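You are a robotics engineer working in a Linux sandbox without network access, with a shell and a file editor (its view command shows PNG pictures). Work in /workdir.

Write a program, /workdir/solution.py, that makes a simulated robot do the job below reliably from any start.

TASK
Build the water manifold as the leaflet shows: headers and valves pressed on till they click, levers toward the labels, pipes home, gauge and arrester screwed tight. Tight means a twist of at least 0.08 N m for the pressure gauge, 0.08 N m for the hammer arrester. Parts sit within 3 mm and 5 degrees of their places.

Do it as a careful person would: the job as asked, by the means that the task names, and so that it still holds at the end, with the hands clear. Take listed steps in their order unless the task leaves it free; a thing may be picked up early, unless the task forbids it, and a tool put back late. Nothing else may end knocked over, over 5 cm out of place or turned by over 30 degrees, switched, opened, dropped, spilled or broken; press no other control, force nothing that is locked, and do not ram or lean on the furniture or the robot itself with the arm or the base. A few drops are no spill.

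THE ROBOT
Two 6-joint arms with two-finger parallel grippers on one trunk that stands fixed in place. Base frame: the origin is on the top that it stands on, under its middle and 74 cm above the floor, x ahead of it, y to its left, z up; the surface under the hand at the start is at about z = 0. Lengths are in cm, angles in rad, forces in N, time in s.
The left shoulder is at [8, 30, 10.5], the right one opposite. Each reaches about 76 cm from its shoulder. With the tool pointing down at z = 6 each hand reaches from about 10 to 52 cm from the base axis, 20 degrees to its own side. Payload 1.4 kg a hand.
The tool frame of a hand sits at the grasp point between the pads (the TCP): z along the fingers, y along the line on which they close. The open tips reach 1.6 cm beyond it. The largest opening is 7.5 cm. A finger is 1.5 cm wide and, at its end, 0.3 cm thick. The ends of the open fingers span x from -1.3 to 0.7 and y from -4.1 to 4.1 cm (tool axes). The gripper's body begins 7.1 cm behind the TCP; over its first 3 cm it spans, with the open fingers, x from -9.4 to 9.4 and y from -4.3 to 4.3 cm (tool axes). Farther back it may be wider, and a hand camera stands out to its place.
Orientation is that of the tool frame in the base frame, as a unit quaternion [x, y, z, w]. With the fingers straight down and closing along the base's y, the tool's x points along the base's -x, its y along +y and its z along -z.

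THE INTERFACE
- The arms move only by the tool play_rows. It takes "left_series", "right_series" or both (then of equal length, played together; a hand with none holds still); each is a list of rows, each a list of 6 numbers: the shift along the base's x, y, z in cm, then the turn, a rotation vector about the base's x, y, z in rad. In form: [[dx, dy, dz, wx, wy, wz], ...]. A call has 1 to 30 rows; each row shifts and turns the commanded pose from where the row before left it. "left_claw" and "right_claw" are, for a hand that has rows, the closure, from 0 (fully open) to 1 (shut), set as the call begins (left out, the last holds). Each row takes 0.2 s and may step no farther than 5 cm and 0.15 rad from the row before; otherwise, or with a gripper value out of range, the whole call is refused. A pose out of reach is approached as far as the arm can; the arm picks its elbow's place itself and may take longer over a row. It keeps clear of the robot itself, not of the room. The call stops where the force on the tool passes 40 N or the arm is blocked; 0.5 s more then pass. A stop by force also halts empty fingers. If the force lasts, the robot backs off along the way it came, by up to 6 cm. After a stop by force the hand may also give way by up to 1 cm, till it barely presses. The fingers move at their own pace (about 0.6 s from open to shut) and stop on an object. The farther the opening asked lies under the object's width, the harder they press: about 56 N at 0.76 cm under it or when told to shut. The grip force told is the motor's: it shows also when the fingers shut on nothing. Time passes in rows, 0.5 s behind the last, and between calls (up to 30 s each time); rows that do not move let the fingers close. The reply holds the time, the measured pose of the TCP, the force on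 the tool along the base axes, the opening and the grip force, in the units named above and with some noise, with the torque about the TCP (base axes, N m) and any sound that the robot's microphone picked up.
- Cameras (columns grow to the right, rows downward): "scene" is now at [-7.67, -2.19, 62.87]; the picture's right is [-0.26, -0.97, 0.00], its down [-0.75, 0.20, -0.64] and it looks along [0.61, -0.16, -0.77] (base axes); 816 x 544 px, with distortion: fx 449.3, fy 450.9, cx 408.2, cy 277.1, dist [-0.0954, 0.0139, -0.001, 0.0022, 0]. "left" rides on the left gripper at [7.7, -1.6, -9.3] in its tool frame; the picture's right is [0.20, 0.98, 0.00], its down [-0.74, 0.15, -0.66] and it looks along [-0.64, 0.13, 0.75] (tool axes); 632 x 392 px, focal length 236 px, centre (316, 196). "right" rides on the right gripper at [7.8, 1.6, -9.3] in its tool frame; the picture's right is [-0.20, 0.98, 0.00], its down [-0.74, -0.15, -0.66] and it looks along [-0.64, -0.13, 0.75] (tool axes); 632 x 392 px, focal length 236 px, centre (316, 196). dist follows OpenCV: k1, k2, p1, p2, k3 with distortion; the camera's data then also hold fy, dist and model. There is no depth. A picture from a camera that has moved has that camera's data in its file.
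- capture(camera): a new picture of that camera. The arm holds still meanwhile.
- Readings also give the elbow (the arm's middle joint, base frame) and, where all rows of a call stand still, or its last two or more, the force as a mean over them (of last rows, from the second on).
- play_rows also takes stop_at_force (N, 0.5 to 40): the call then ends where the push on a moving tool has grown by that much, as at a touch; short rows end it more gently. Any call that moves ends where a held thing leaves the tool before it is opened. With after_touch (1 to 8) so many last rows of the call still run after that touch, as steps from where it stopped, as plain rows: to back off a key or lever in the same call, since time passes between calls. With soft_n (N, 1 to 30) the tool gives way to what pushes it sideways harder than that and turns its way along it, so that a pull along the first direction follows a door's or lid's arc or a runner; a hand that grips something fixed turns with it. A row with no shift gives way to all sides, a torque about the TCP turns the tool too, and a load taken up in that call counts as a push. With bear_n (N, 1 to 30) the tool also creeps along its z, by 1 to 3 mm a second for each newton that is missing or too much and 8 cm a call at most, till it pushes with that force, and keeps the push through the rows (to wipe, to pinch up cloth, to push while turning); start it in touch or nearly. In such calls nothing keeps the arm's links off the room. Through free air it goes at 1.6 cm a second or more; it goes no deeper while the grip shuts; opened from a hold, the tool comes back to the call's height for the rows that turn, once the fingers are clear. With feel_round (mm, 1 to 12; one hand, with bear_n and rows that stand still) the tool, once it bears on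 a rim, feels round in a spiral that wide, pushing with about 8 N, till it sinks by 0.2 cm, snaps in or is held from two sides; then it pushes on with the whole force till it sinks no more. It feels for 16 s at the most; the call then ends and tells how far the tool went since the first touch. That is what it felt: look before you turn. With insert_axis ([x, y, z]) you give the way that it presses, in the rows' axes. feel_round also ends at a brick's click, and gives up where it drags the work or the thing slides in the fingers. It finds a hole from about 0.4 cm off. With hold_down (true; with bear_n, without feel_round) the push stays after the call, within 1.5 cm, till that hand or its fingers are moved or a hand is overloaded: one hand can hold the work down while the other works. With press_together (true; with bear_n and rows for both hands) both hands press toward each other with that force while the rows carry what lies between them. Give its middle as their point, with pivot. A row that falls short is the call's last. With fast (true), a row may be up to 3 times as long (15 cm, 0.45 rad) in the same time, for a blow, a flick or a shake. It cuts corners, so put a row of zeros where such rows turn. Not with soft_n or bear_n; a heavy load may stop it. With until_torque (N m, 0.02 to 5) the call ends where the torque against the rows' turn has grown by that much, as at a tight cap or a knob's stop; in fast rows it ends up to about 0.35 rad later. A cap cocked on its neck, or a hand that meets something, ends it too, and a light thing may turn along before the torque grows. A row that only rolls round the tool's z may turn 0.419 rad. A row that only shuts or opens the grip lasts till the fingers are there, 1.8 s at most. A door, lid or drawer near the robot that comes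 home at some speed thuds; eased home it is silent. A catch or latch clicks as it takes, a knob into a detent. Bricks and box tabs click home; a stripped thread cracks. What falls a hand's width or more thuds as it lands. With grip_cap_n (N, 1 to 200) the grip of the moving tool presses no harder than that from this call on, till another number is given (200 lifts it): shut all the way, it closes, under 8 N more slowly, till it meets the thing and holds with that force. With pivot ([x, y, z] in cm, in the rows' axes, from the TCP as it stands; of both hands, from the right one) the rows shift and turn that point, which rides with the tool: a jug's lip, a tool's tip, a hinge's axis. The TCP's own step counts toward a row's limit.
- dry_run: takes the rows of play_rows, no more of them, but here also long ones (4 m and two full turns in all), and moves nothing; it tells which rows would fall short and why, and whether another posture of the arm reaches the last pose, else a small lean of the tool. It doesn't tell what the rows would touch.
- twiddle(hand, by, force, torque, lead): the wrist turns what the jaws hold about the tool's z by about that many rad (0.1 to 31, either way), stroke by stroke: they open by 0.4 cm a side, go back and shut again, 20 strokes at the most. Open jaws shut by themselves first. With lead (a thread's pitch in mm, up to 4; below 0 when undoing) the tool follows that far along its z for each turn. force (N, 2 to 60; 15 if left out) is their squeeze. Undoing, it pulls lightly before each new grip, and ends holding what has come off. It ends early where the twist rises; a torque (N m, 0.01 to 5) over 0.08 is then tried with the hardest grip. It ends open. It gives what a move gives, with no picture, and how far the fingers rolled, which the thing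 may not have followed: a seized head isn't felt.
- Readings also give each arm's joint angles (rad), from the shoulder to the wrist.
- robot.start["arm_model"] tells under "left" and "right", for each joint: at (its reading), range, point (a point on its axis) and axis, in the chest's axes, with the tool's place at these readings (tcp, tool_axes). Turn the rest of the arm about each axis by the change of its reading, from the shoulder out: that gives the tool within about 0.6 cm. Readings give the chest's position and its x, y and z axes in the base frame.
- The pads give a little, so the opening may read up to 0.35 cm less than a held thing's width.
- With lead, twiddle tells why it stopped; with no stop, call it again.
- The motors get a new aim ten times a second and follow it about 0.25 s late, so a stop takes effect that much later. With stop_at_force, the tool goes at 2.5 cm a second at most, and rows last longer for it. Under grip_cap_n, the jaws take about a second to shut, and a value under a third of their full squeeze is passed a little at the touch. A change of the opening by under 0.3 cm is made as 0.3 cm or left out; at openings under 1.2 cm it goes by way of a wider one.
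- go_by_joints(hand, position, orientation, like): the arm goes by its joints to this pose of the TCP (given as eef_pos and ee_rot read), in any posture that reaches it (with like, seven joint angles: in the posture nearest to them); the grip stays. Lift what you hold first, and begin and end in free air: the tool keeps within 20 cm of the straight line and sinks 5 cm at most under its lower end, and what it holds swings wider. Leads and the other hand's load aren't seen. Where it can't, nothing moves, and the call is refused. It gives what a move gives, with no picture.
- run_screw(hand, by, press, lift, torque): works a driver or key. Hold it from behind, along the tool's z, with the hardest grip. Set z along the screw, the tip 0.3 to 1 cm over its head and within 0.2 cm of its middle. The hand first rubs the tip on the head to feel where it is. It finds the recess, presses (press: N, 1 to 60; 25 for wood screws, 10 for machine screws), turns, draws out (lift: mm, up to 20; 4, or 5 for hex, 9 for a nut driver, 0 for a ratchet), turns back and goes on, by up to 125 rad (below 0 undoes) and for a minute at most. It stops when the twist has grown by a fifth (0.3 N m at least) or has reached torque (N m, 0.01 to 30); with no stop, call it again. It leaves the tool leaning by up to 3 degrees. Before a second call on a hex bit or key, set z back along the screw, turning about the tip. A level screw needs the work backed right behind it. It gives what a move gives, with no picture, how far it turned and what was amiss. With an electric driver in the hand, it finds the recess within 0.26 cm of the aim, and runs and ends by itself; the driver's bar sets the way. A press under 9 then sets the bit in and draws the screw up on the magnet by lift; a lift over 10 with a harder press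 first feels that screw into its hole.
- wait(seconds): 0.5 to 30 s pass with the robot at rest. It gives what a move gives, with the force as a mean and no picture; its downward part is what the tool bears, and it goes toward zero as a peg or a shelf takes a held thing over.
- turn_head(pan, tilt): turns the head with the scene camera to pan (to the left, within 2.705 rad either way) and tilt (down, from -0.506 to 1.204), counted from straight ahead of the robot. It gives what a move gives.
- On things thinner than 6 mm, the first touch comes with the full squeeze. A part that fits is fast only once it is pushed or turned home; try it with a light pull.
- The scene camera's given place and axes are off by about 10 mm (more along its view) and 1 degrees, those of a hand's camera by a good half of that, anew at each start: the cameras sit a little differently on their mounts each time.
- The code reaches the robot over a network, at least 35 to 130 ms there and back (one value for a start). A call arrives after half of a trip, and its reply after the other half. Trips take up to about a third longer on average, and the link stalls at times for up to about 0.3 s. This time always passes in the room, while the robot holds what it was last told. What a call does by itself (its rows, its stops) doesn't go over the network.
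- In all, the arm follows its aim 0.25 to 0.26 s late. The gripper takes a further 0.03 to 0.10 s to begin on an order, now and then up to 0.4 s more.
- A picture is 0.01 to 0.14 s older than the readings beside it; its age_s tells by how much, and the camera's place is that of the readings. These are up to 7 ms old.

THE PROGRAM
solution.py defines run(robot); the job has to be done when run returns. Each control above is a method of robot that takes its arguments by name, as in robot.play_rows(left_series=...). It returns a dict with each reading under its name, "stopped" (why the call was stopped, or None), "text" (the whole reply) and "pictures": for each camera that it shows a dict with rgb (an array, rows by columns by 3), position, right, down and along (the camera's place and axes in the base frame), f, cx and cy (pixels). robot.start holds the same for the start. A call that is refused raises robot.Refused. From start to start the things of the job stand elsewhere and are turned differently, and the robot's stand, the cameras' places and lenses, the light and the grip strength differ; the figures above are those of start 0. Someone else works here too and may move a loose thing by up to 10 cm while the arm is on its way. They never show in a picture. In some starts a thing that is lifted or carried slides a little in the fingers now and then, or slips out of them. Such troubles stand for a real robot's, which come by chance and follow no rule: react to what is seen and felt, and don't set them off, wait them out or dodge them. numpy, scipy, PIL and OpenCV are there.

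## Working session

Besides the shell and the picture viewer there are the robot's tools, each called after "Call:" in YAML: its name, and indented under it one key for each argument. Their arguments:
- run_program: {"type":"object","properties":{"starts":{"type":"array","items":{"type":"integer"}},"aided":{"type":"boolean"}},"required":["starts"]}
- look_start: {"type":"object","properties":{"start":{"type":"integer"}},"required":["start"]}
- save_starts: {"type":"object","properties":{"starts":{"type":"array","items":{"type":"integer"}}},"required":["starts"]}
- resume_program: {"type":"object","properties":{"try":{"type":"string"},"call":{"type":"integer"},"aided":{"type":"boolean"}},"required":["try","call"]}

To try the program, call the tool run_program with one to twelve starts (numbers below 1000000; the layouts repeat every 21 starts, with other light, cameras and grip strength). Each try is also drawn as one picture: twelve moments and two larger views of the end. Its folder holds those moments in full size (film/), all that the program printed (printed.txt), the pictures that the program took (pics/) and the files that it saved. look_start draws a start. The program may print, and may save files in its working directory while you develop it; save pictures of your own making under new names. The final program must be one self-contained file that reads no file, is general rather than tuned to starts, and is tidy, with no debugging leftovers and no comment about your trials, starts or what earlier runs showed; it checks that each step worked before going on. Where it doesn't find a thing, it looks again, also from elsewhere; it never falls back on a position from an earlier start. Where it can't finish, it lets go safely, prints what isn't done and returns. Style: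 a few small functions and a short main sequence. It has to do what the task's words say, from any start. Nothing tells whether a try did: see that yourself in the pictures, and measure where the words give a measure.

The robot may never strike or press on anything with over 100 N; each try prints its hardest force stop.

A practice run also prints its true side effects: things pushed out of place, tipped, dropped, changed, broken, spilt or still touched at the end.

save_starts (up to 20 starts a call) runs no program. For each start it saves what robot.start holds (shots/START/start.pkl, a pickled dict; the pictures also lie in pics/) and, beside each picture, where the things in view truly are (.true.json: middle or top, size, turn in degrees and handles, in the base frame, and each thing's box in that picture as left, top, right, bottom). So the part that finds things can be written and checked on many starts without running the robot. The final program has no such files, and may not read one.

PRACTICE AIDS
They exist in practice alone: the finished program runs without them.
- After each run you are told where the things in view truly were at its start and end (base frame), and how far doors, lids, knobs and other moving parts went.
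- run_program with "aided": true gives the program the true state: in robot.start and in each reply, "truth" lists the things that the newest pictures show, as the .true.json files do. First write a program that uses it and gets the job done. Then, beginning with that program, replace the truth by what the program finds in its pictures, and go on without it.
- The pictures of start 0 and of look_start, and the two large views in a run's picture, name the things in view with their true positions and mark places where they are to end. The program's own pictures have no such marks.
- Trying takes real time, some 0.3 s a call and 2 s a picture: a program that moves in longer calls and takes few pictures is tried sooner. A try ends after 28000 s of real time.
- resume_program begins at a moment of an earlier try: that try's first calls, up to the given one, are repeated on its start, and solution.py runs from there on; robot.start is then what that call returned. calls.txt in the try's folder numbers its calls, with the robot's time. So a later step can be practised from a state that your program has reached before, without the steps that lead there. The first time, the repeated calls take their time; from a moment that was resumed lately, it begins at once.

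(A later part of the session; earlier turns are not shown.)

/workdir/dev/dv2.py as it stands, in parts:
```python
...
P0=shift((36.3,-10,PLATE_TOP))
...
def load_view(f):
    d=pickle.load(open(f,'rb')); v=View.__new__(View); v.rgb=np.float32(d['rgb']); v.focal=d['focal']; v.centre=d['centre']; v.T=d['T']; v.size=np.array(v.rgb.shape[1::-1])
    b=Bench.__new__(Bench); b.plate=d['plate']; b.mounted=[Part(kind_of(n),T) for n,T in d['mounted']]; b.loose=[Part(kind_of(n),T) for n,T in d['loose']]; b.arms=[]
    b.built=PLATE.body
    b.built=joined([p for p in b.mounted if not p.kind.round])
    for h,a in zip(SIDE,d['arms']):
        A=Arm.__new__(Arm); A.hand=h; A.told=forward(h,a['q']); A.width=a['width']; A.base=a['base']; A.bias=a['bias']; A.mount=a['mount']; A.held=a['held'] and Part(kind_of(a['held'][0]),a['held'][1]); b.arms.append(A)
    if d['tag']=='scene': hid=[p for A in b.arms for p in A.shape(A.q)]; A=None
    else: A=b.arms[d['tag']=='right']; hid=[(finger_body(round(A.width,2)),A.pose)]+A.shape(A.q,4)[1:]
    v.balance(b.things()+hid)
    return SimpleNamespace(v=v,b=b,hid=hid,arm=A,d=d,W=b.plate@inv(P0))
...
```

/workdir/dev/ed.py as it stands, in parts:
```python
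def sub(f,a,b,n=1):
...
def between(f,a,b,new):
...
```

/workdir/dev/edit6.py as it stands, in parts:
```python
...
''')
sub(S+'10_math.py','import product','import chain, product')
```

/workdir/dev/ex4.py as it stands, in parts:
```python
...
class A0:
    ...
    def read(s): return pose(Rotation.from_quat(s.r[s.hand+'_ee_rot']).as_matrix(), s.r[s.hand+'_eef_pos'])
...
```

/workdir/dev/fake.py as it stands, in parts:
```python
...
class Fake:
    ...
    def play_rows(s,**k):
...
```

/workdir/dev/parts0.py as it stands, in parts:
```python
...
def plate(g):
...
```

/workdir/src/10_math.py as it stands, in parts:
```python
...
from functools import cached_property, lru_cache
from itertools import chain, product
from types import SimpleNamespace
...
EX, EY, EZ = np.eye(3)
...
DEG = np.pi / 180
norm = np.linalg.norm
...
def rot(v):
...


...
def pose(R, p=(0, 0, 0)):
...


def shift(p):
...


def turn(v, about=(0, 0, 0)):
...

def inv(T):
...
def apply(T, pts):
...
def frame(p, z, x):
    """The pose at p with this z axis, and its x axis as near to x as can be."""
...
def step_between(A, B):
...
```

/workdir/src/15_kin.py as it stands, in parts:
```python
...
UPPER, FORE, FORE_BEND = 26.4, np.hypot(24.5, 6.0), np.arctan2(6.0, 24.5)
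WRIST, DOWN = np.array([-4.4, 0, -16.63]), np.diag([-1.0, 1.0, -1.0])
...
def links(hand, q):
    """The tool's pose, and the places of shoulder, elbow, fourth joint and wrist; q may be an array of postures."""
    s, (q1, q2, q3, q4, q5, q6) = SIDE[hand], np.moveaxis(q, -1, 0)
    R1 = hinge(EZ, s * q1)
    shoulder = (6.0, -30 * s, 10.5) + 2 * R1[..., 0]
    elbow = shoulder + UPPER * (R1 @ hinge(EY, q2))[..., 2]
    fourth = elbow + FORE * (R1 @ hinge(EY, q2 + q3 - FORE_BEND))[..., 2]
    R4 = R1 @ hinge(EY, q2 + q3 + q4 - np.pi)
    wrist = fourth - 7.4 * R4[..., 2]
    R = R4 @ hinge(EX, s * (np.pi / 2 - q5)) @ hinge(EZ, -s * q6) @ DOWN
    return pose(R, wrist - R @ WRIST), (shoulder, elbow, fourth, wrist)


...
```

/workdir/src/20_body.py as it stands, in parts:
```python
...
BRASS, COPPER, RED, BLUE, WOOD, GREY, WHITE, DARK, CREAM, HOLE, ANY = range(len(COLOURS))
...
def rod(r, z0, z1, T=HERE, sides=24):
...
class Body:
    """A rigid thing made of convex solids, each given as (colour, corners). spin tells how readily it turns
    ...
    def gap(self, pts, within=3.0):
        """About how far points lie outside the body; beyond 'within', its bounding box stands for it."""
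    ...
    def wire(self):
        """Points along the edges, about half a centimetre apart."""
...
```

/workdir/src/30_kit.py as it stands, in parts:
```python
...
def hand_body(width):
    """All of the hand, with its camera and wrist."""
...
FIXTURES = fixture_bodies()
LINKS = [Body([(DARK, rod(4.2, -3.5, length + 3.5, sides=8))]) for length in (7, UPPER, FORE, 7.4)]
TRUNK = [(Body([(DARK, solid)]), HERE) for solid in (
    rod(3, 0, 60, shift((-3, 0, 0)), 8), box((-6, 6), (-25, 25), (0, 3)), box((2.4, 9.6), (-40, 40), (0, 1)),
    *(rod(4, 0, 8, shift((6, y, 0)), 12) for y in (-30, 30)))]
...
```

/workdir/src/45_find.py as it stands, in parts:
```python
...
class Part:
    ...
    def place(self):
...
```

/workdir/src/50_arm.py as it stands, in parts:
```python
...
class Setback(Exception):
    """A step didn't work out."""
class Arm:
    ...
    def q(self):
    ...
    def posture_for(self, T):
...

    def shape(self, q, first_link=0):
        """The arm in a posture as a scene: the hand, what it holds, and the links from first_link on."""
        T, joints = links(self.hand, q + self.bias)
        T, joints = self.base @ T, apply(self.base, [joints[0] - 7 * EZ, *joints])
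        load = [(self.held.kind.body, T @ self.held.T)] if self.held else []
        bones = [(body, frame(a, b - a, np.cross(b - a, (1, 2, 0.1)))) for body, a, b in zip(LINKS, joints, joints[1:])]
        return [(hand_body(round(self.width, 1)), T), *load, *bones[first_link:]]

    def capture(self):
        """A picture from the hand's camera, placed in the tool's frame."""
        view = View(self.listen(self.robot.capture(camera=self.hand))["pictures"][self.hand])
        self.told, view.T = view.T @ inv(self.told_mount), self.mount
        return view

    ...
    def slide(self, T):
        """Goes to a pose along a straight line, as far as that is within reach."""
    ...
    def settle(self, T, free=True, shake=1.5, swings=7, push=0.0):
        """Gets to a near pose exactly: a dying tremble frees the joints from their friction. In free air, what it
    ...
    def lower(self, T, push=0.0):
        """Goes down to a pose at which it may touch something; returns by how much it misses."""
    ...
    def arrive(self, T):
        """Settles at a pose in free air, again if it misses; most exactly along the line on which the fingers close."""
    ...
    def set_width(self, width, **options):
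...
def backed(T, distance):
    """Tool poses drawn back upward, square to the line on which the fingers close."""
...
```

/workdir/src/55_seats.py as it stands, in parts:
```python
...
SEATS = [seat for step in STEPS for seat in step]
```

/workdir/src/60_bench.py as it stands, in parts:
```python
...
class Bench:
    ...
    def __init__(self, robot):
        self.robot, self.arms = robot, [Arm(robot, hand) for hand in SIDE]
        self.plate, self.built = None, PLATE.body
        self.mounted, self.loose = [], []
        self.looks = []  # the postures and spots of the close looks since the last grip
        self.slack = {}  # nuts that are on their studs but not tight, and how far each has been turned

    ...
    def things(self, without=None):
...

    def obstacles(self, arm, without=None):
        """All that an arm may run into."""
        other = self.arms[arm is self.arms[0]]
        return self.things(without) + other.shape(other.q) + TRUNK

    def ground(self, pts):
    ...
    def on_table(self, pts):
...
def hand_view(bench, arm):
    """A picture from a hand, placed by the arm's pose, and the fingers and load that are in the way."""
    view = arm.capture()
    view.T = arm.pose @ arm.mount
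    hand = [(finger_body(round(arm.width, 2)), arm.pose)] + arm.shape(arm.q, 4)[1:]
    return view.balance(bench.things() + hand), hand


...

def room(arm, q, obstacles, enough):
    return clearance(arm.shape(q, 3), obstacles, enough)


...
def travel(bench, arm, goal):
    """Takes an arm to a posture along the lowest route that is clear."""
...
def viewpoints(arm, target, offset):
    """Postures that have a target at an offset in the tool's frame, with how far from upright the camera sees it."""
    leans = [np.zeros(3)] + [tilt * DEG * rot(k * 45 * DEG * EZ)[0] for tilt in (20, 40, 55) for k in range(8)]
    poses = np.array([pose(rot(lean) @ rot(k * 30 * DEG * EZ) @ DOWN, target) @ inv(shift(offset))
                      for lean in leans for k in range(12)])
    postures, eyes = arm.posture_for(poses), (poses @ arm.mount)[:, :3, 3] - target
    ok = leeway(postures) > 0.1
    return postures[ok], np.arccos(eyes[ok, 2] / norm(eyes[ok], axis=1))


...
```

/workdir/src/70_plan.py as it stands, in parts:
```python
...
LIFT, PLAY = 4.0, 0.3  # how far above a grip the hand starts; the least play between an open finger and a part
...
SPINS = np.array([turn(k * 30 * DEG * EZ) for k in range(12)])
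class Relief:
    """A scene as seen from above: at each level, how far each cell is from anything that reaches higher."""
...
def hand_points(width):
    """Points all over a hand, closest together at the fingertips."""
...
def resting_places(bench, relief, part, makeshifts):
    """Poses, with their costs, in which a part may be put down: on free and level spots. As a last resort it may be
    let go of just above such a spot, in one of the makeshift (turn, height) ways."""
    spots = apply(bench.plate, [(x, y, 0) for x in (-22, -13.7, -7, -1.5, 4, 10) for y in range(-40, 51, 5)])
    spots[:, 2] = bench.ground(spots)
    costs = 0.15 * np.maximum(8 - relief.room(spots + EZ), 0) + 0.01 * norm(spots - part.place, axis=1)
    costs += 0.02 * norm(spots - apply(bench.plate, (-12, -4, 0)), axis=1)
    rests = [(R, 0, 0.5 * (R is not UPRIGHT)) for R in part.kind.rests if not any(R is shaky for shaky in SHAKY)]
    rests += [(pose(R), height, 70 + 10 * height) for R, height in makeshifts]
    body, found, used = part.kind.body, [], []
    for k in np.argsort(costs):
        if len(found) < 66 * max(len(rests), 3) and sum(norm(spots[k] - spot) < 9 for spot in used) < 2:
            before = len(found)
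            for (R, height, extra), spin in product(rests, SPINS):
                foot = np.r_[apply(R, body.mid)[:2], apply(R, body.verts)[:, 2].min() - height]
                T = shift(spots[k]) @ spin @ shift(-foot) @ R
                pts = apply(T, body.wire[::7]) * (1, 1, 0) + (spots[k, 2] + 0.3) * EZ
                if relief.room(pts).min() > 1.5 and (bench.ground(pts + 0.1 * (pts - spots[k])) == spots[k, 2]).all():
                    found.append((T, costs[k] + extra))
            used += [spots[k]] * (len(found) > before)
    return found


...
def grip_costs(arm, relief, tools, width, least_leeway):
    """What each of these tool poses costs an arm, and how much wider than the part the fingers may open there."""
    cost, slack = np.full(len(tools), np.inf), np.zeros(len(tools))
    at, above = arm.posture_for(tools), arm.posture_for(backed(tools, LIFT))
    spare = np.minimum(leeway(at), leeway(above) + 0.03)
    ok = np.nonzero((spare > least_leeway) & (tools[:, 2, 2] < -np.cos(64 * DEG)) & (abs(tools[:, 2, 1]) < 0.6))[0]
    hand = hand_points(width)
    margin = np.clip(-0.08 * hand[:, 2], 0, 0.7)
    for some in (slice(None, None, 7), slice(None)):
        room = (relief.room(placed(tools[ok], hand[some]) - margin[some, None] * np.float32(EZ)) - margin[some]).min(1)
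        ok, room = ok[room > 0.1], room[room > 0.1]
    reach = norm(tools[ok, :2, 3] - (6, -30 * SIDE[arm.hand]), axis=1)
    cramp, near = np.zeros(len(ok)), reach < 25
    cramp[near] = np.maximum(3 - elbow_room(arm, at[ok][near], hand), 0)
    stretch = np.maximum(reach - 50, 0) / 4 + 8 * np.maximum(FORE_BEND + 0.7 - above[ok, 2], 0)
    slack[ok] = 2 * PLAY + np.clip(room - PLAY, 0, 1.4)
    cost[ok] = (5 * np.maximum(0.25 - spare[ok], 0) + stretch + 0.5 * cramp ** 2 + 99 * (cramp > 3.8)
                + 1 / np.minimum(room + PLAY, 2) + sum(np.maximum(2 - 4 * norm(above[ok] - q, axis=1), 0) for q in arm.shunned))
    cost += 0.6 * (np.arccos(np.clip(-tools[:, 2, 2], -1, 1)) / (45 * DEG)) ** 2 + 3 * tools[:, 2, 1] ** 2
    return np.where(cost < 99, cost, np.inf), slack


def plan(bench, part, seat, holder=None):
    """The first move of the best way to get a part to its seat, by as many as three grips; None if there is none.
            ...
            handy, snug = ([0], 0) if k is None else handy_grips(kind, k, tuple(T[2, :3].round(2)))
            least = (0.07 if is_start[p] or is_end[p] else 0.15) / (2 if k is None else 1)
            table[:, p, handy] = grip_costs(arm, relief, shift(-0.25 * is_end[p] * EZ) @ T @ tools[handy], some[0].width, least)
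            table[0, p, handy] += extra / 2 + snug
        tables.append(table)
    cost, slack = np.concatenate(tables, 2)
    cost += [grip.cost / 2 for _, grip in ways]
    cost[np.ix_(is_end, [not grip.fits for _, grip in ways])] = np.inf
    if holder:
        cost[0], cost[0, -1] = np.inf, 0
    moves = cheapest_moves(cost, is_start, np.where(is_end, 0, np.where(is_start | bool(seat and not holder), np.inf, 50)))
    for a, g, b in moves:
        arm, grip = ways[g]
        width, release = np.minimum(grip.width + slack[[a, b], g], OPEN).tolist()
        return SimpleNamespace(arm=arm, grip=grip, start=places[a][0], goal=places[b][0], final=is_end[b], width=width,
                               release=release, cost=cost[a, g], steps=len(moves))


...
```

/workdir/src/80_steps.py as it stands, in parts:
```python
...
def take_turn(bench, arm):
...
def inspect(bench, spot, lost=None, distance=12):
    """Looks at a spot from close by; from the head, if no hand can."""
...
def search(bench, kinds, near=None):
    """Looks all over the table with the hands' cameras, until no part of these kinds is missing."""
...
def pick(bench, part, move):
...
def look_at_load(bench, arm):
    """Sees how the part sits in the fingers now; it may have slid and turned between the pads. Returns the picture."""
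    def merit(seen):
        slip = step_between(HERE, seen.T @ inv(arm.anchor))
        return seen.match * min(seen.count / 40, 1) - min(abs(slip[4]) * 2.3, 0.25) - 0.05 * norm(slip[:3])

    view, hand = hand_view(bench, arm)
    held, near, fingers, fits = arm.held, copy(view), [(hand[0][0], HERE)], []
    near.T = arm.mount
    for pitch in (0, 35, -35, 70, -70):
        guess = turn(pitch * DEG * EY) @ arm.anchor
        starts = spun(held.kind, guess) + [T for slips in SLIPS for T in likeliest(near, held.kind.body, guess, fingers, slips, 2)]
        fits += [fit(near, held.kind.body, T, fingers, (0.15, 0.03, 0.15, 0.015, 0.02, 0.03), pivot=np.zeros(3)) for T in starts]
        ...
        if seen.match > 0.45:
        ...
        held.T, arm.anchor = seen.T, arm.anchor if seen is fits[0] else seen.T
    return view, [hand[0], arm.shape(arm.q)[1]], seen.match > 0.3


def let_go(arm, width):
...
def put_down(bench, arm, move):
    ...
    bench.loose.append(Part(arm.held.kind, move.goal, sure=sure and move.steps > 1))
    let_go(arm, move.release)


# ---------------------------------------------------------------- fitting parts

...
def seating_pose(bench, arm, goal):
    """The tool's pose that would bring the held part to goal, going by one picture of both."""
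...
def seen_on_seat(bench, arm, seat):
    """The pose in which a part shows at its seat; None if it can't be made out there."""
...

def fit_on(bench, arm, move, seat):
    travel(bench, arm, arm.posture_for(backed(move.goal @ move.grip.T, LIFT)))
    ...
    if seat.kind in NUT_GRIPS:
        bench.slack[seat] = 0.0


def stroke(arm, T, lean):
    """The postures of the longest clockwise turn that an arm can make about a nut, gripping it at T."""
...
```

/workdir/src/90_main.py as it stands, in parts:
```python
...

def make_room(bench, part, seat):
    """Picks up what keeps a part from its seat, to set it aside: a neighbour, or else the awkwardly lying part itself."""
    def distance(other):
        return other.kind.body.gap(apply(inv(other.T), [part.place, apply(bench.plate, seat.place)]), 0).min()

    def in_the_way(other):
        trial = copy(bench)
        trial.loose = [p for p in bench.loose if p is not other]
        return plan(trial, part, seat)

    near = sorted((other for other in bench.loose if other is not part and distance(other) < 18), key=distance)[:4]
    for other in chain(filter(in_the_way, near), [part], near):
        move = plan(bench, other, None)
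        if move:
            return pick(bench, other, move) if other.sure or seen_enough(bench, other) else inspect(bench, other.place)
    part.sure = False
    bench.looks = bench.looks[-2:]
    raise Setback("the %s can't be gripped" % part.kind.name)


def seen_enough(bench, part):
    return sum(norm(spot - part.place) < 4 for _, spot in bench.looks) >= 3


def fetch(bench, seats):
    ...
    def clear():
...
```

View /workdir/v/a.png

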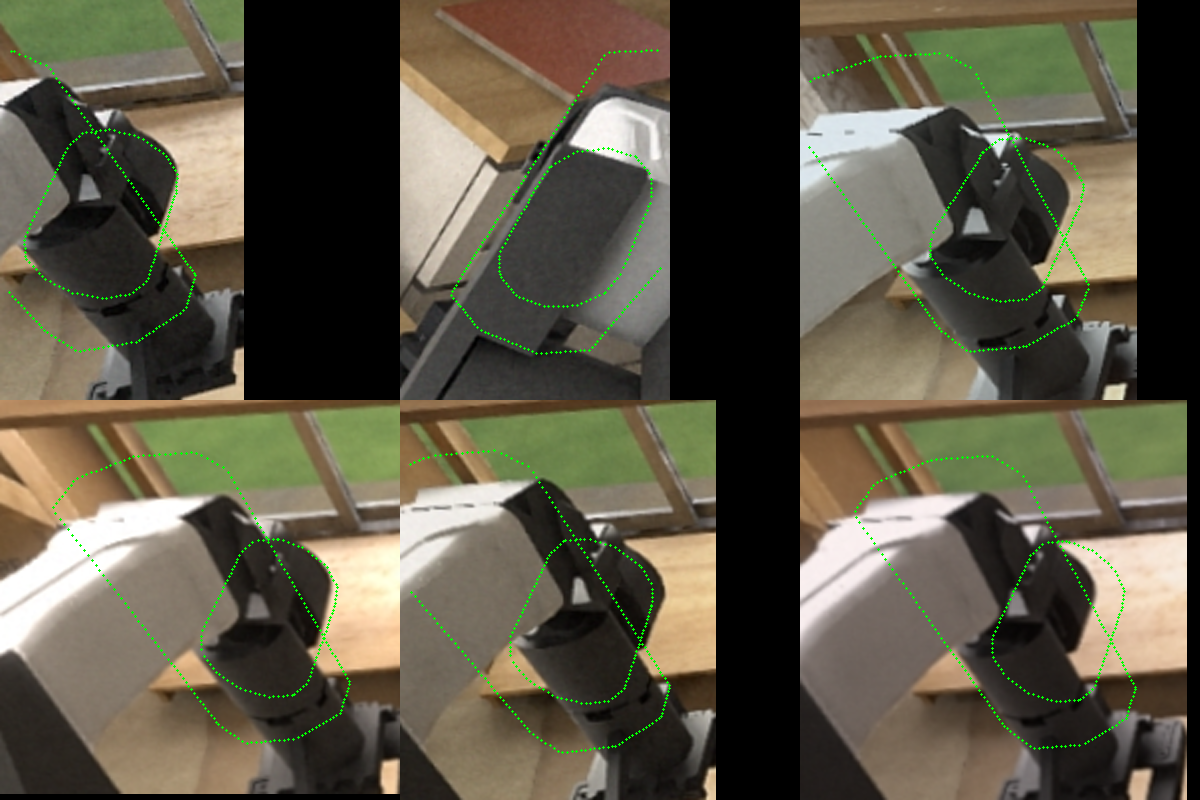

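```bash
cd /workdir; cat > solution.py <<'E'
def run(robot):
    def show(tag, r):
        t = robot.capture(camera="left")["truth"]
        v = [x for x in t if "blue lever" in x["name"] and abs(x["centre"][0] - 32.3) < 1 and x["centre"][2] > 8]
        print(tag, r["left_ee_rot"], r["left_torque"], [(x["centre"], x["yaw"], x["tilt"]) for x in v])
    show("start", robot.start)
    for k in range(4):
        show(k, robot.play_rows(left_series=[[0, 0, 0, 0, 0, -0.02]] * 3 + [[0] * 6] * 2))
    show("back", robot.play_rows(left_series=[[0, 0, 0, 0, 0, 0.02]] * 4 + [[0] * 6] * 2))
    show("open", robot.play_rows(left_series=[[0] * 6] * 4, left_claw=0.4))
E
sed -n '686,692p' runs/024_start17/calls.txt | cut -c1-150
```

```text
686 1826.4 s play_rows
687 1828.0 s play_rows
688 1829.2 s play_rows
689 1829.4 s capture
690 1830.8 s play_rows
691 1832.6 s play_rows
692 1834.8 s play_rows
```

Call:
resume_program:
  try: "024_start17"
  call: 689
  aided: true

```text
start 17: the program ran to its end; ended at 1840 s after 13 calls; force stops 0; side effects: none; picture: runs/025_start17/film.png
truly, at the start (base frame, cm): blue plastic pipe middle [40.8, -35.0, 5.4], turned -90.0 degrees; blue plastic pipe middle [40.8, -41.0, 5.4], turned -90.0 degrees; blue plastic pipe middle [40.8, -47.0, 5.4], turned -90.0 degrees; white plastic pipe middle [47.8, -35.0, 5.4], turned -90.0 degrees; red plastic pipe middle [47.8, -41.0, 5.4], turned -90.0 degrees; red plastic pipe middle [47.8, -47.0, 5.4], turned -90.0 degrees; cold water header middle [36.1, 13.5, 3.7], turned 0.0 degrees; pressure gauge middle [24.6, 30.8, 3.2], turned 48.0 degrees; blue lever valve middle [16.9, -21.4, 1.6], turned 118.0 degrees; blue lever valve middle [28.3, -54.0, 1.7], turned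 -96.0 degrees; blue lever valve middle [29.3, -46.8, 2.0], turned -42.0 degrees; blue lever valve middle [36.5, -33.2, 2.0], turned -36.0 degrees; hot water header middle [36.1, 20.5, 3.7], turned 0.0 degrees; hammer arrester middle [41.2, 25.1, 2.2], turned -90.0 degrees; red lever valve middle [43.9, -52.3, 2.0], turned 96.0 degrees; red lever valve middle [38.1, -51.1, 2.0], turned 3.0 degrees
truly, at the end (base frame, cm): blue plastic pipe middle [40.8, -35.0, 5.4], turned -90.0 degrees; blue plastic pipe middle [40.8, -41.0, 5.4], turned -90.0 degrees; blue plastic pipe middle [40.8, -47.0, 5.4], turned -90.0 degrees; white plastic pipe middle [47.8, -35.0, 5.4], turned -90.0 degrees; red plastic pipe middle [47.8, -41.0, 5.4], turned -90.0 degrees; red plastic pipe middle [47.8, -47.0, 5.4], turned -90.0 degrees; cold water header middle [32.8, -9.5, 4.6], turned -90.0 degrees; pressure gauge middle [32.8, -24.0, 7.4], turned 47.0 degrees; blue lever valve middle [32.3, -1.1, 8.6], turned -97.0 degrees; blue lever valve middle [28.4, -54.0, 1.7], turned -96.0 degrees; blue lever valve middle [29.3, -46.8, 2.0], turned -42.0 degrees; blue lever valve middle [36.5, -33.2, 2.0], turned -36.0 degrees; hot water header middle [42.8, -4.0, 4.6], turned -90.0 degrees; hammer arrester middle [42.8, -13.0, 9.8], turned -94.0 degrees; red lever valve middle [42.3, -1.2, 8.6], turned -90.0 degrees; red lever valve middle [42.3, -6.7, 8.6], turned -91.0 degrees
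start [0.069, 0.985, -0.032, 0.152] [0.1, -0.02, 0.03] [([32.3, -1.2, 8.6], -85.0, 1)]
0 [0.083, 0.984, -0.034, 0.152] [0.07, 0.02, 0.2] [([32.3, -1.2, 8.6], -87.0, 1)]
1 [0.113, 0.981, -0.037, 0.152] [0.05, 0.02, 0.18] [([32.3, -1.2, 8.6], -90.0, 0)]
2 [0.146, 0.977, -0.04, 0.15] [0.04, -0.01, 0.22] [([32.3, -1.2, 8.6], -94.0, 0)]
3 [0.172, 0.973, -0.044, 0.15] [0.07, -0.01, 0.22] [([32.3, -1.1, 8.6], -97.0, 0)]
back [0.168, 0.973, -0.043, 0.151] [0.01, -0.04, -0.21] [([32.3, -1.1, 8.6], -97.0, 0)]
open [0.156, 0.975, -0.045, 0.15] [0.03, 0.04, -0.02] [([32.3, -1.1, 8.6], -97.0, 0)]
```

```bash
cd /workdir/dev; cat > x5.py <<'E'
from dv2 import *
import re
LOG=lambda *a:None; err=lambda *a:''
rows=[]
for d in sorted(glob.glob('/workdir/runs/024_start*')):
    ls=open(d+'/log.txt').read().split('\n'); pu=None
    for i,l in enumerate(ls):
        if ' unloaded ' in l: pu=int(l.split()[2][1:])
        if ' seen ' in l and 'DONE' in ls[i+1] and 'valve' in ls[i+1]:
            ps=int(l.split()[2][1:]); ys=float(re.search(r'(\S+)\]$',l.strip()).group(1)); yt=float(re.search(r'yaw (\S+)',ls[i+1]).group(1))+90
            if pu!=ps-1: continue
            L=load_view(d+'/view%03d.pkl'%pu); b=L.b; A=L.arm; A.anchor=A.held.T
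            hand_view=lambda b,a:(L.v,L.hid)
            globals()['hand_view']=hand_view
            goal=min((b.plate@s.T for s in SEATS if s.kind is A.held.kind),key=lambda T:norm(T[:3,3]-(A.pose@A.held.T)[:3,3]))
            tool=seating_pose(b,A,goal); yh=-step_between(A.pose,tool)[5]/DEG
            rows.append((yt,ys,yh))
r=np.array(rows); print(len(r),'true sd',r[:,0].std(),'mean',r[:,0].mean())
for k,n in((1,'seen'),(2,'held')): e=r[:,k]-r[:,0]; print(n,'bias %.2f sd %.2f'%(e.mean(),e.std()),np.sort(e).round(1)[[0,1,2,-3,-2,-1]])
print(r[abs(r[:,0])>=2].round(1).tolist())
E
python3 x5.py
```

```text
Traceback (most recent call last):
  File "/workdir/dev/x5.py", line 16, in <module>
    tool=seating_pose(b,A,goal); yh=-step_between(A.pose,tool)[5]/DEG
  File "/workdir/src/80_steps.py", line 184, in seating_pose
    view, hand, sure = look_at_load(bench, arm)
                       ~~~~~~~~~~~~^^^^^^^^^^^^
  File "/workdir/src/80_steps.py", line 138, in look_at_load
    view, hand = hand_view(bench, arm)
                 ~~~~~~~~~^^^^^^^^^^^^
  File "/workdir/src/60_bench.py", line 94, in hand_view
    view = arm.capture()
  File "/workdir/src/50_arm.py", line 59, in capture
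    view = View(self.listen(self.robot.capture(camera=self.hand))["pictures"][self.hand])
                            ^^^^^^^^^^
AttributeError: 'Arm' object has no attribute 'robot'
```

```bash
cd /workdir/dev; sed -i "s/^LOG=lambda.*/import dv2; dv2.LOG=lambda *a:None; dv2.err=lambda *a:''/; s/globals()\['hand_view'\]=hand_view/dv2.hand_view=hand_view/" x5.py; python3 x5.py
```

```text
69 true sd 1.151421684987896 mean 0.08695652173913043
seen bias -0.36 sd 0.63 [-1.5 -1.4 -1.2  0.9  1.   1.3]
held bias -0.05 sd 0.85 [-1.8 -1.8 -1.3  2.   2.6  2.6]
[[2.0, 2.0, 1.1], [5.0, 3.6, 3.2], [2.0, 2.1, 1.5], [-2.0, -1.9, 0.6], [-3.0, -2.0, -0.4], [-2.0, -1.9, -0.8], [-2.0, -0.7, -0.0], [-2.0, -1.1, -0.1], [2.0, 0.9, 0.8]]
```

```bash
cd /workdir/dev; cat ed.py; cat > e1.py <<'E'
from ed import *
sub('15_kin','''places of shoulder, elbow, fourth joint and wrist; q may be an array of postures."""''','''places of shoulder, elbow, fourth joint, wrist and the motor that sticks out from it.
    q may be an array of postures."""''')
sub('15_kin','(shoulder, elbow, fourth, wrist)\n','(shoulder, elbow, fourth, wrist, wrist + 6 * R4[..., 0])\n')
sub('30_kit','''LINKS = [Body([(DARK, rod(4.2, -3.5, length + 3.5, sides=8))]) for length in (7, UPPER, FORE, 7.4)]''',
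'''LINKS = [Body([(DARK, rod(radius, -3.5, length + 3.5, sides=8))])
         for radius, length in ((4.2, 7), (4.2, UPPER), (4.2, FORE), (4.2, 7.4), (3.2, 6))]''')
between('50_arm','    def shape(self','    def capture','''    def load(self, T):
        """What the hand holds, as a scene, with the tool at a pose."""
        return [(self.held.kind.body, T @ self.held.T)] if self.held else []

    def shape(self, q, first_link=0):
        """The arm in a posture as a scene: the hand, what it holds, and the links from first_link on."""
        T, joints = links(self.hand, q + self.bias)
        T, joints = self.base @ T, apply(self.base, [joints[0] - 7 * EZ, *joints])
        bones = [(body, frame(a, b - a, np.cross(b - a, (1, 2, 0.1)))) for body, a, b in zip(LINKS, joints, joints[1:])]
        return [(hand_body(round(self.width, 1)), T), *self.load(T), *bones[first_link:]]

''')
sub('60_bench','+ arm.shape(arm.q, 4)[1:]','+ arm.load(arm.pose)')
sub('60_bench','arm.shape(q, 3)','arm.shape(q, 2)')
sub('60_bench','''        self.slack = {}''','''        self.vacated = []  # places from which parts had to be taken away
        self.slack = {}''')
sub('60_bench','''    def obstacles(self, arm, without=None):
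        """All that an arm may run into."""
        other = self.arms[arm is self.arms[0]]
        return self.things(without) + other.shape(other.q) + TRUNK
''','''    def obstacles(self, arm):
        """All that an arm may run into."""
        other = self.arms[arm is self.arms[0]]
        return self.things() + other.shape(other.q) + TRUNK

    def without(self, parts):
        """The bench as it would be without some of the loose parts."""
        other = copy(self)
        other.loose = [part for part in self.loose if part not in parts]
        return other
''')
sub('60_bench','''    leans = [np.zeros(3)] + [tilt * DEG * rot(k * 45 * DEG * EZ)[0] for tilt in (20, 40, 55) for k in range(8)]
    poses = np.array([pose(rot(lean) @ rot(k * 30 * DEG * EZ) @ DOWN, target) @ inv(shift(offset))
                      for lean in leans for k in range(12)])
''','''    poses = pose(ATTITUDES, target) @ inv(shift(offset))
''')
sub('60_bench','''def room(arm, q''','''LEANS = [np.zeros(3)] + [tilt * DEG * rot(k * 45 * DEG * EZ)[0] for tilt in (20, 40, 55) for k in range(8)]
ATTITUDES = np.array([rot(lean) @ rot(k * 30 * DEG * EZ) @ DOWN for lean in LEANS for k in range(12)])


def room(arm, q''')
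sub('70_plan','''    costs += 0.02 * norm(spots - apply(bench.plate, (-12, -4, 0)), axis=1)
''','''    costs += 0.02 * norm(spots - apply(bench.plate, (-12, -4, 0)), axis=1)
    costs += sum(3 * (norm((spots - place)[:, :2], axis=1) < 8) for place in bench.vacated)
''')
sub('70_plan','''    hand = hand_points(width)
    margin''','''    wrist = apply(arm.base, np.stack(links(arm.hand, at[ok] + arm.bias)[1][2:], 1))
    ok, hand = ok[relief.room(wrist - 5.2 * EZ).min(1) > 4.7], hand_points(width)
    margin''')
sub('70_plan','''    if holder:
        cost[0], cost[0, -1] = np.inf, 0
''','''    cost[is_start] = np.where(cost[is_start] < 13, cost[is_start], np.inf)
    if holder:
        cost[0], cost[0, -1] = np.inf, 0
''')
open('/workdir/src/70_plan.py','a').write('''def shoves(bench, part):
    """The ways to push a part along with the shut fingertips, as (cost, arm, first tool pose, direction, length)."""
    before, after = (Relief(bench.things(skipped)[1:] + TRUNK) for skipped in (None, part))
    pts = apply(part.T, part.kind.body.wire[::7])
    for arm, spin, height in product(bench.arms, SPINS, (0.9, 1.4)):
        way = (bench.plate @ spin)[:3, 0]
        behind = part.place + (((pts - part.place) @ way).min() - 1.5) * way
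        tools = pose(ATTITUDES, np.r_[behind[:2], pts[:, 2].min() + height]) @ shift(-1.6 * EZ)
        cost = grip_costs(arm, before, shift(-0.35 * EZ) @ tools, 0, 0.1)[0]
        for length in range(3, 24, 2):
            cost = np.maximum(cost, grip_costs(arm, after, shift(length * way - 0.35 * EZ) @ tools, 0, 0.1)[0])
            moved = pts + (length - 1) * way + 0.3 * EZ
            if np.isinf(cost.min()) or after.room(moved).min() < 0 or not bench.on_table(moved + 5 * way).all():
                break
            yield cost.min() + height + 0.1 * abs(length - 7), arm, tools[cost.argmin()], way, length


''')
sub('80_steps','[hand[0], arm.shape(arm.q)[1]], seen','hand[:1] + arm.load(arm.pose), seen')
sub('80_steps','''# ---------------------------------------------------------------- fitting parts''','''def shove(bench, part):
    """Pushes a part that can't be gripped to where it can; returns whether there was a way."""
    tried = []
    for _, arm, tool, way, length in sorted(shoves(bench, part), key=lambda option: option[0]):
        moved = Part(part.kind, shift((length - 1) * way) @ part.T)
        if any(norm(moved.place - place) < 2.5 for place in tried):
            continue
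        tried.append(moved.place)
        if plan(bench.without([part]), moved, None):
            LOG("SHOVE", arm.hand, part.place, way, length, tool[:3, 2])
            take_turn(bench, arm)
            arm.set_width(0)
            travel(bench, arm, arm.posture_for(backed(tool, LIFT)))
            arm.arrive(backed(tool, LIFT - 0.5))
            part.T, part.sure, bench.looks = moved.T, False, []
            try:
                arm.lower(tool)
                for gone in np.linspace(0, length, 2 + length // 5)[1:]:
                    arm.slide(shift(gone * way) @ tool)
            finally:
                arm.slide(backed(shift(-0.7 * way) @ arm.pose, LIFT))
            return True
    return False


# ---------------------------------------------------------------- fitting parts''')
sub('80_steps','''def fit_on(bench''','''def swivel(bench, arm, seat, T, tool, width):
    """Turns a mounted valve, which shows at T, on its stub until its lever faces the label; tool is a grip on it."""
    home = bench.plate @ seat.T
    for _ in range(4):
        twist = 0.0 if T is None else step_between(T, home)[5]
        if abs(twist) < 2.2 * DEG:
            return
        LOG("SWIVEL", twist / DEG)
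        try:
            arm.arrive(backed(tool, LIFT - 0.5))
            arm.lower(tool)
            arm.set_width(0)
            arm.settle(turn((twist + 0.02 * np.sign(twist)) * EZ, home[:3, 3]) @ arm.pose, False, 1.0, 4)
        finally:
            let_go(arm, width)
        T = seen_on_seat(bench, arm, seat)
    print("The lever of a %s may be askew." % seat.kind.name)


def fit_on(bench''')
sub('80_steps','''    let_go(arm, move.release)
    T = seen_on_seat(bench, arm, seat)
''','''    tool = arm.pose
    let_go(arm, move.release)
    T = seen_on_seat(bench, arm, seat)
''')
sub('80_steps','''        bench.slack[seat] = 0.0
''','''        bench.slack[seat] = 0.0
    if seat.kind.family == "valve":
        swivel(bench, arm, seat, T, tool, move.release)
''')
between('90_main','def make_room','def seen_enough','''def make_room(bench, part, seat):
    """Sets aside what keeps a part from its seat: a neighbour, or else the awkwardly lying part itself."""
    def distance(other):
        return other.kind.body.gap(apply(inv(other.T), [part.place, apply(bench.plate, seat.place)]), 0).min()

    near = sorted((other for other in bench.loose if other is not part and distance(other) < 18), key=distance)[:4]
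    if not plan(bench.without(near), part, seat):
        near = []
    culprits = [other for other in near if plan(bench.without([other]), part, seat)] or near
    for other in [*culprits, part]:
        if not (other.sure or seen_enough(bench, other)):
            return inspect(bench, other.place)
        move = plan(bench, other, None)
        if move:
            bench.vacated.append(other.place)
            return pick(bench, other, move)
    if not any(shove(bench, other) for other in [part, *culprits]):
        part.sure, bench.looks = False, bench.looks[-2:]
        for arm in bench.arms:
            arm.shunned.clear()
        raise Setback("the %s can't be gripped" % part.kind.name)


''')
sub('10_math','import chain, product','import product')
E
python3 e1.py; sed -i 's/+A.shape(A.q,4)\[1:\]/+A.load(A.pose)/; s/    b.built=PLATE.body$/    b.vacated=[]; b.looks=[]; b.slack={}/' dv2.py; tail -c 300 ../src/70_plan.py | cat -A | tail -5; grep -n "def shoves" -B4 ../src/70_plan.py
```

```text
def sub(f,a,b,n=1):
    s=open(f).read(); assert a in s,(f,a); open(f,'w').write(s.replace(a,b) if n==0 else s.replace(a,b,n))
def between(f,a,b,new):
    s=open(f).read(); i=s.index(a); j=s.index(b,i) if b else len(s); open(f,'w').write(s[:i]+new+s[j:])
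        grip = np.argmin(cost[place] + by_grip)$
        moves.append((place, grip, np.argmin(cost[:, grip] + onward)))$
        place = moves[-1][2]$
        left = onward[place]$
    return moves$Traceback (most recent call last):
  File "/workdir/dev/e1.py", line 2, in <module>
    sub('15_kin','''places of shoulder, elbow, fourth joint and wrist; q may be an array of postures."""''','''places of shoulder, elbow, fourth joint, wrist and the motor that sticks out from it.
    ~~~^^^^^^^^^^^^^^^^^^^^^^^^^^^^^^^^^^^^^^^^^^^^^^^^^^^^^^^^^^^^^^^^^^^^^^^^^^^^^^^^^^^^^^^^^^^^^^^^^^^^^^^^^^^^^^^^^^^^^^^^^^^^^^^^^^^^^^^^^^^^^^^^^^^^^^^^^^^^^^^^^^^^^^^^^^^^^^^^^^^^^^^^^^^^^
        q may be an array of postures."""''')
        ^^^^^^^^^^^^^^^^^^^^^^^^^^^^^^^^^^^^^
  File "/workdir/dev/ed.py", line 2, in sub
    s=open(f).read(); assert a in s,(f,a); open(f,'w').write(s.replace(a,b) if n==0 else s.replace(a,b,n))
      ~~~~^^^
FileNotFoundError: [Errno 2] No such file or directory: '15_kin'
```

```bash
cd /workdir/dev; cat > ed.py <<'E'
def path(f): return f if '/' in f or f.endswith('.py') else '/workdir/src/%s.py' % f
def sub(f,a,b,n=1):
    f=path(f); s=open(f).read(); assert a in s,(f,a); open(f,'w').write(s.replace(a,b) if n==0 else s.replace(a,b,n))
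def between(f,a,b,new):
    f=path(f); s=open(f).read(); i=s.index(a); j=s.index(b,i) if b else len(s); open(f,'w').write(s[:i]+new+s[j:])
E
for f in ../src/*.py; do echo "$(basename $f) head: $(head -3 $f | cut -c1-12 | tr '\n' '|') tail: $(tail -3 $f | cut -c1-12| tr '\n' '|')"; done
```

```text
10_math.py head: """Builds th|from copy im|from datacla| tail:     return n|||
15_kin.py head: # ----------||SIDE = {"lef| tail:     return n|||
20_body.py head: # ----------||# Each colou| tail:     return l|||
30_kit.py head: # ----------|# A part's f|# labels, y | tail:     for name|||
40_view.py head: # ----------|# A scene is|| tail:     return m|||
45_find.py head: # ----------||@dataclass(e| tail:     return m|||
50_arm.py head: # ----------||OPEN = 7.5| tail:     arm.bias|||
55_seats.py head: # ----------||NUT_SEAT, VA| tail: SEATS = [sea|||
60_bench.py head: # ----------||KINDS = (COL| tail:             |||
70_plan.py head: # ----------||LIFT, PLAY =| tail:         plac|        left|    return m|
80_steps.py head: # ----------||LOOKOUTS = [| tail:     del benc|||
90_main.py head: # ----------||def make_roo| tail:         prin|    left = [|    print("N|
```

```bash
cd /workdir/dev; printf '\n\n' >> ../src/70_plan.py; python3 e1.py && cat > x6.py <<'E'
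from dv2 import *
import dv2
dv2.LOG=print
class Stop(Exception): pass
def tt(*a): raise Stop
dv2.take_turn=tt
for run,s,p,xy in ((24,30,184,(17.5,-26.5)),(24,10,184,(12.7,-33.3))):
    L=load_view(f'/workdir/runs/{run:03d}_start{s}/view{p:03d}.pkl'); b=L.b
    for A in b.arms: A.shunned=[]
    part=min(b.loose,key=lambda q:norm(q.place[:2]-xy))
    t0=time.time(); o=sorted(shoves(b,part),key=lambda x:x[0]); print(len(o),'cpu',time.time()-t0)
    for c,A,T,way,l in o[:6]: print('  %.1f'%c,A.hand,way.round(2),l,T[:3,3].round(1),T[:3,2].round(2))
    try: print(shove(b,part))
    except Stop: pass
    print('cpu',time.time()-t0)
E
python3 x6.py
```

```text
67 cpu 1.3591253757476807
  2.3 right [-0.87  0.5   0.  ] 5 [ 21.2 -28.7   3. ] [ 0.  0. -1.]
  2.4 right [-0.87  0.5   0.  ] 3 [ 21.2 -28.7   3. ] [ 0.  0. -1.]
  2.4 right [-0.5   0.87  0.  ] 7 [ 20.  -30.8   3. ] [ 0.  0. -1.]
  2.5 right [-0. -1. -0.] 5 [ 17.5 -21.9   2.5] [ 0.  0. -1.]
  2.5 right [-0.87  0.5   0.  ] 7 [ 21.2 -28.7   3. ] [ 0.  0. -1.]
  2.5 right [-0. -1. -0.] 3 [ 17.5 -21.9   2.5] [ 0.  0. -1.]
SHOVE right [ 17.498 -26.56    1.336] [-0.865  0.501  0.   ] 5 [ 0.  0. -1.]
cpu 12.405819654464722
42 cpu 1.1654295921325684
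  2.9 right [ 0.01  1.   -0.  ] 3 [ 13.  -38.3   2.4] [-0.24  0.24 -0.94]
  3.4 right [ 0.01  1.   -0.  ] 3 [ 13.  -38.3   2.9] [-0.24  0.24 -0.94]
  3.6 right [ 0.01  1.   -0.  ] 5 [ 13.  -38.3   2.4] [-0.24  0.24 -0.94]
  3.9 right [ 0.01  1.   -0.  ] 7 [ 13.4 -38.7   2.1] [-0.45  0.45 -0.77]
  4.0 right [-0.51 -0.86  0.  ] 3 [ 15.7 -29.1   2.9] [-0.34  0.   -0.94]
  4.0 right [-0.01 -1.   -0.  ] 3 [ 13.5 -27.5   2.1] [-0.45 -0.45 -0.77]
SHOVE right [ 12.695 -33.292   1.134] [ 0.01  1.   -0.  ] 7 [-0.455  0.455 -0.766]
cpu 19.415934801101685
```

```bash
cd /workdir/dev; cat p3.py
```

```text
exec(open('/workdir/dev/p1.py').read().split("if __name__")[0])
from multiprocessing import Pool
def pose_from(t,k):
    yaw,tilt=t['yaw']*DEG,t['tilt']*DEG; h=lambda a:np.array([np.cos(a),np.sin(a),0])
    if k.family=='header':
        R=rot(EZ*(yaw+np.pi/2))
        if t['tilt']>45: R=R@rot(EY*-tilt)
    elif t['tilt']<20 or k.family in('gauge','pipe'): R=rot(EZ*(yaw+np.pi/2))@rot(EX*tilt)
    elif k.family=='arrester': R=frame((0,0,0),h(yaw+np.pi/2)*np.sin(tilt)+EZ*np.cos(tilt),EZ)[:3,:3]
    else:
        def Rof(a):
            z=h(a)*np.sin(tilt)+EZ*np.cos(tilt); y=unit(-EZ+z*z[2]); return np.column_stack([np.cross(y,z),y,z])@rot(EZ*-15*DEG)
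        def e(a): y=-Rof(a)[:,1]; return abs((np.arctan2(y[1],y[0])-yaw+np.pi)%(2*np.pi)-np.pi)
        R=Rof(min(np.arange(0,360,2)*DEG,key=e))
    return pose(R,np.array(t['centre'])-R@k.body.mid)
def layout(s):
    b=load_ck('/workdir/runs/016_start1/'+sorted(f for f in os.listdir('/workdir/runs/016_start1') if f.startswith('ck') and len(f)==8)[0]); b.plate=P0.copy(); b.mounted=[]; b.loose=[]
    for a in b.arms: a.bias=np.zeros(6); a.base=HERE; a.width=OPEN; a.shunned=[]
    for t in truth(s)+truth(s+21):
        if t['name'] in [k.name for k in KINDS] and all(norm(p.place-t['centre'])>0.8 for p in b.loose):
            k=kind_of(t['name']); b.loose.append(Part(k,pose_from(t,k)))
    return b
def sim(s):
    b=layout(s); out=[]; n=0; cpu=time.process_time()
    def pick_(b,part,m): got.append((part,m))
    globals()['pick']=pick_
    for p in b.loose: p.sure=True
    for step in STEPS:
        for _ in range(12):
            seats={}
            for seat in step:
                if seat not in b.mounted and any(p.kind is seat.kind for p in b.loose): seats.setdefault(seat.kind,seat)
            if not seats: break
            got=[]
            try: fetch(b,seats)
            except Setback as e: out.append(str(e)); b.loose=[p for p in b.loose if p.sure]; continue
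            part,m=got[0]; n+=m.steps
            if part.kind not in seats: out.append('ASIDE %s %s %s'%(part.kind.name[:9],part.place.round(0),desc(m))); part.T=m.goal; continue
            if m.cost>3.5 or '-v' in sys.argv: out.append('%s %s %s'%(part.kind.name[:6],part.place.round(0),desc(m)))
            b.loose.remove(part); b.add(seats[part.kind])
    return '%d grips %d cpu %.0f: '%(s,n,time.process_time()-cpu)+'; '.join(out)
if __name__=='__main__':
    with Pool(2) as P:
        for r in P.imap(sim,[int(a) for a in sys.argv[1:] if a[0]!='-'] or range(21)): print(r)
```

```bash
cd /workdir/dev; python3 - <<'E'
from ed import *
sub('p3.py',"b.plate=P0.copy();","b.plate=P0.copy(); b.vacated=[]; b.looks=[];")
sub('p3.py',"            part,m=got[0]; n+=m.steps","            if not got: out.append('SHOVED'); [setattr(p,'sure',True) for p in b.loose]; continue\n            part,m=got[0]; n+=m.steps")
sub('p3.py',"    globals()['pick']=pick_","    globals()['pick']=pick_; globals()['take_turn']=globals()['travel']=lambda *a:None; globals()['LOG']=lambda *a:out.append(str(a[:5]))\n    for a in b.arms: a.set_width=a.arrive=a.lower=a.slide=lambda *x:None")
E
head -20 p1.py | cut -c1-200; (time timeout 560 python3 p3.py 0 1 2 3 4 5 6 7 8 9 10) 2>&1 | cut -c1-700
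```

```text
exec(open('/workdir/dev/dv2.py').read())
def desc(m,part=None):
    if not m: return 'NONE'
    T=m.start@m.grip.T; G=m.goal@m.grip.T
    return '%s steps %d h%s w%.1f/%.1f tilt %.0f->%.0f to %s up%.0f cost %.1f'%(m.arm.hand,m.steps,np.round(m.grip.middle,1),m.width,m.release,angle(T[:3,2],-EZ)/DEG,angle(G[:3,2],-EZ)/DEG,m.goal[:3,3
def load_ck(f):
    d=pickle.load(open(f,'rb')); b=Bench.__new__(Bench); vars(b).update(d['rest']); b.looks=[]; b.plate,b.mounted,b.arms,b.built,b.slack=d['plate'],[],[],PLATE.body,{}
    for k in d['mounted']: b.add(SEATS[k])
    b.loose=[Part(kind_of(n),*r) for n,*r in d['loose']]
    for a in d['arms']: x=Arm.__new__(Arm); x.shunned=[]; vars(x).update(a); x.told=forward(x.hand,PARKED[x.hand]); b.arms.append(x)
    return b
if __name__=='__main__':
    b=load_ck('/workdir/runs/013_start1/ck43.pkl')
    for seat in SEATS[:6]+SEATS[10:11]:
        c=[p for p in b.loose if p.kind is seat.kind]
        if not c: print(' no',seat.kind.name); b.add(seat); continue
        part=c[0]
        for i in range(4):
            t0=time.time(); m=plan(b,part,seat); print(' ',seat.kind.name[:12],part.place.round(0),desc(m,part),'cpu %.1f'%(time.time()-t0))
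            if not m: break
0 grips 25 cpu 48: 
1 grips 28 cpu 47: 
2 grips 28 cpu 40: 
3 grips 29 cpu 40: 
4 grips 28 cpu 41: red le [ 54. -52.   2.] right steps 3 h[-0.5 -0.1  3. ] w4.0/5.4 tilt 19->18 to [21.  7.  2.] up0 cost 5.6
5 grips 29 cpu 74: ASIDE blue leve [ 31. -34.   4.] right steps 1 h[0.  0.  5.4] w4.3/4.3 tilt 0->0 to [23. -5.  1.] up1 cost 0.5
6 grips 31 cpu 71: ASIDE white pla [ 48. -35.   5.] right steps 1 h[0.  0.  5.6] w3.6/3.6 tilt 9->9 to [ 23. -10.   1.] up1 cost 0.5
7 grips 31 cpu 79: ASIDE blue plas [ 41. -47.   5.] right steps 1 h[0.  0.  5.6] w3.6/3.6 tilt 0->0 to [ 23. -10.   1.] up1 cost 0.5; red le [ 51. -56.   1.] right steps 3 h[0.  0.  0.7] w3.4/4.3 tilt 27->27 to [24. 13.  2.] up0 cost 4.2; blue l [ 22. -37.   2.] right steps 2 h[-0.5 -0.2  3.9] w4.0/5.4 tilt 37->54 to [ 14. -50.   0.] up1 cost 4.4
8 grips 27 cpu 44: blue l [ 22. -46.   2.] right steps 2 h[-0.5 -0.1  3. ] w4.7/5.0 tilt 45->45 to [ 23. -25.   1.] up1 cost 5.1
9 grips 31 cpu 69: ASIDE red plast [ 48. -41.   5.] right steps 1 h[0.  0.  5.6] w3.6/3.6 tilt 9->9 to [23. -5.  1.] up1 cost 0.6; red le [ 53. -51.   2.] right steps 3 h[0.  0.  1.5] w2.9/4.3 tilt 18->18 to [21.  7.  2.] up0 cost 3.6
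10 grips 26 cpu 42: blue l [ 15. -34.   1.] right steps 3 h[-0.5 -0.2  3.9] w5.4/5.4 tilt 29->29 to [ 22. -22.   2.] up0 cost 4.6

real	5m13.083s
user	9m47.853s
sys	0m7.324s
```

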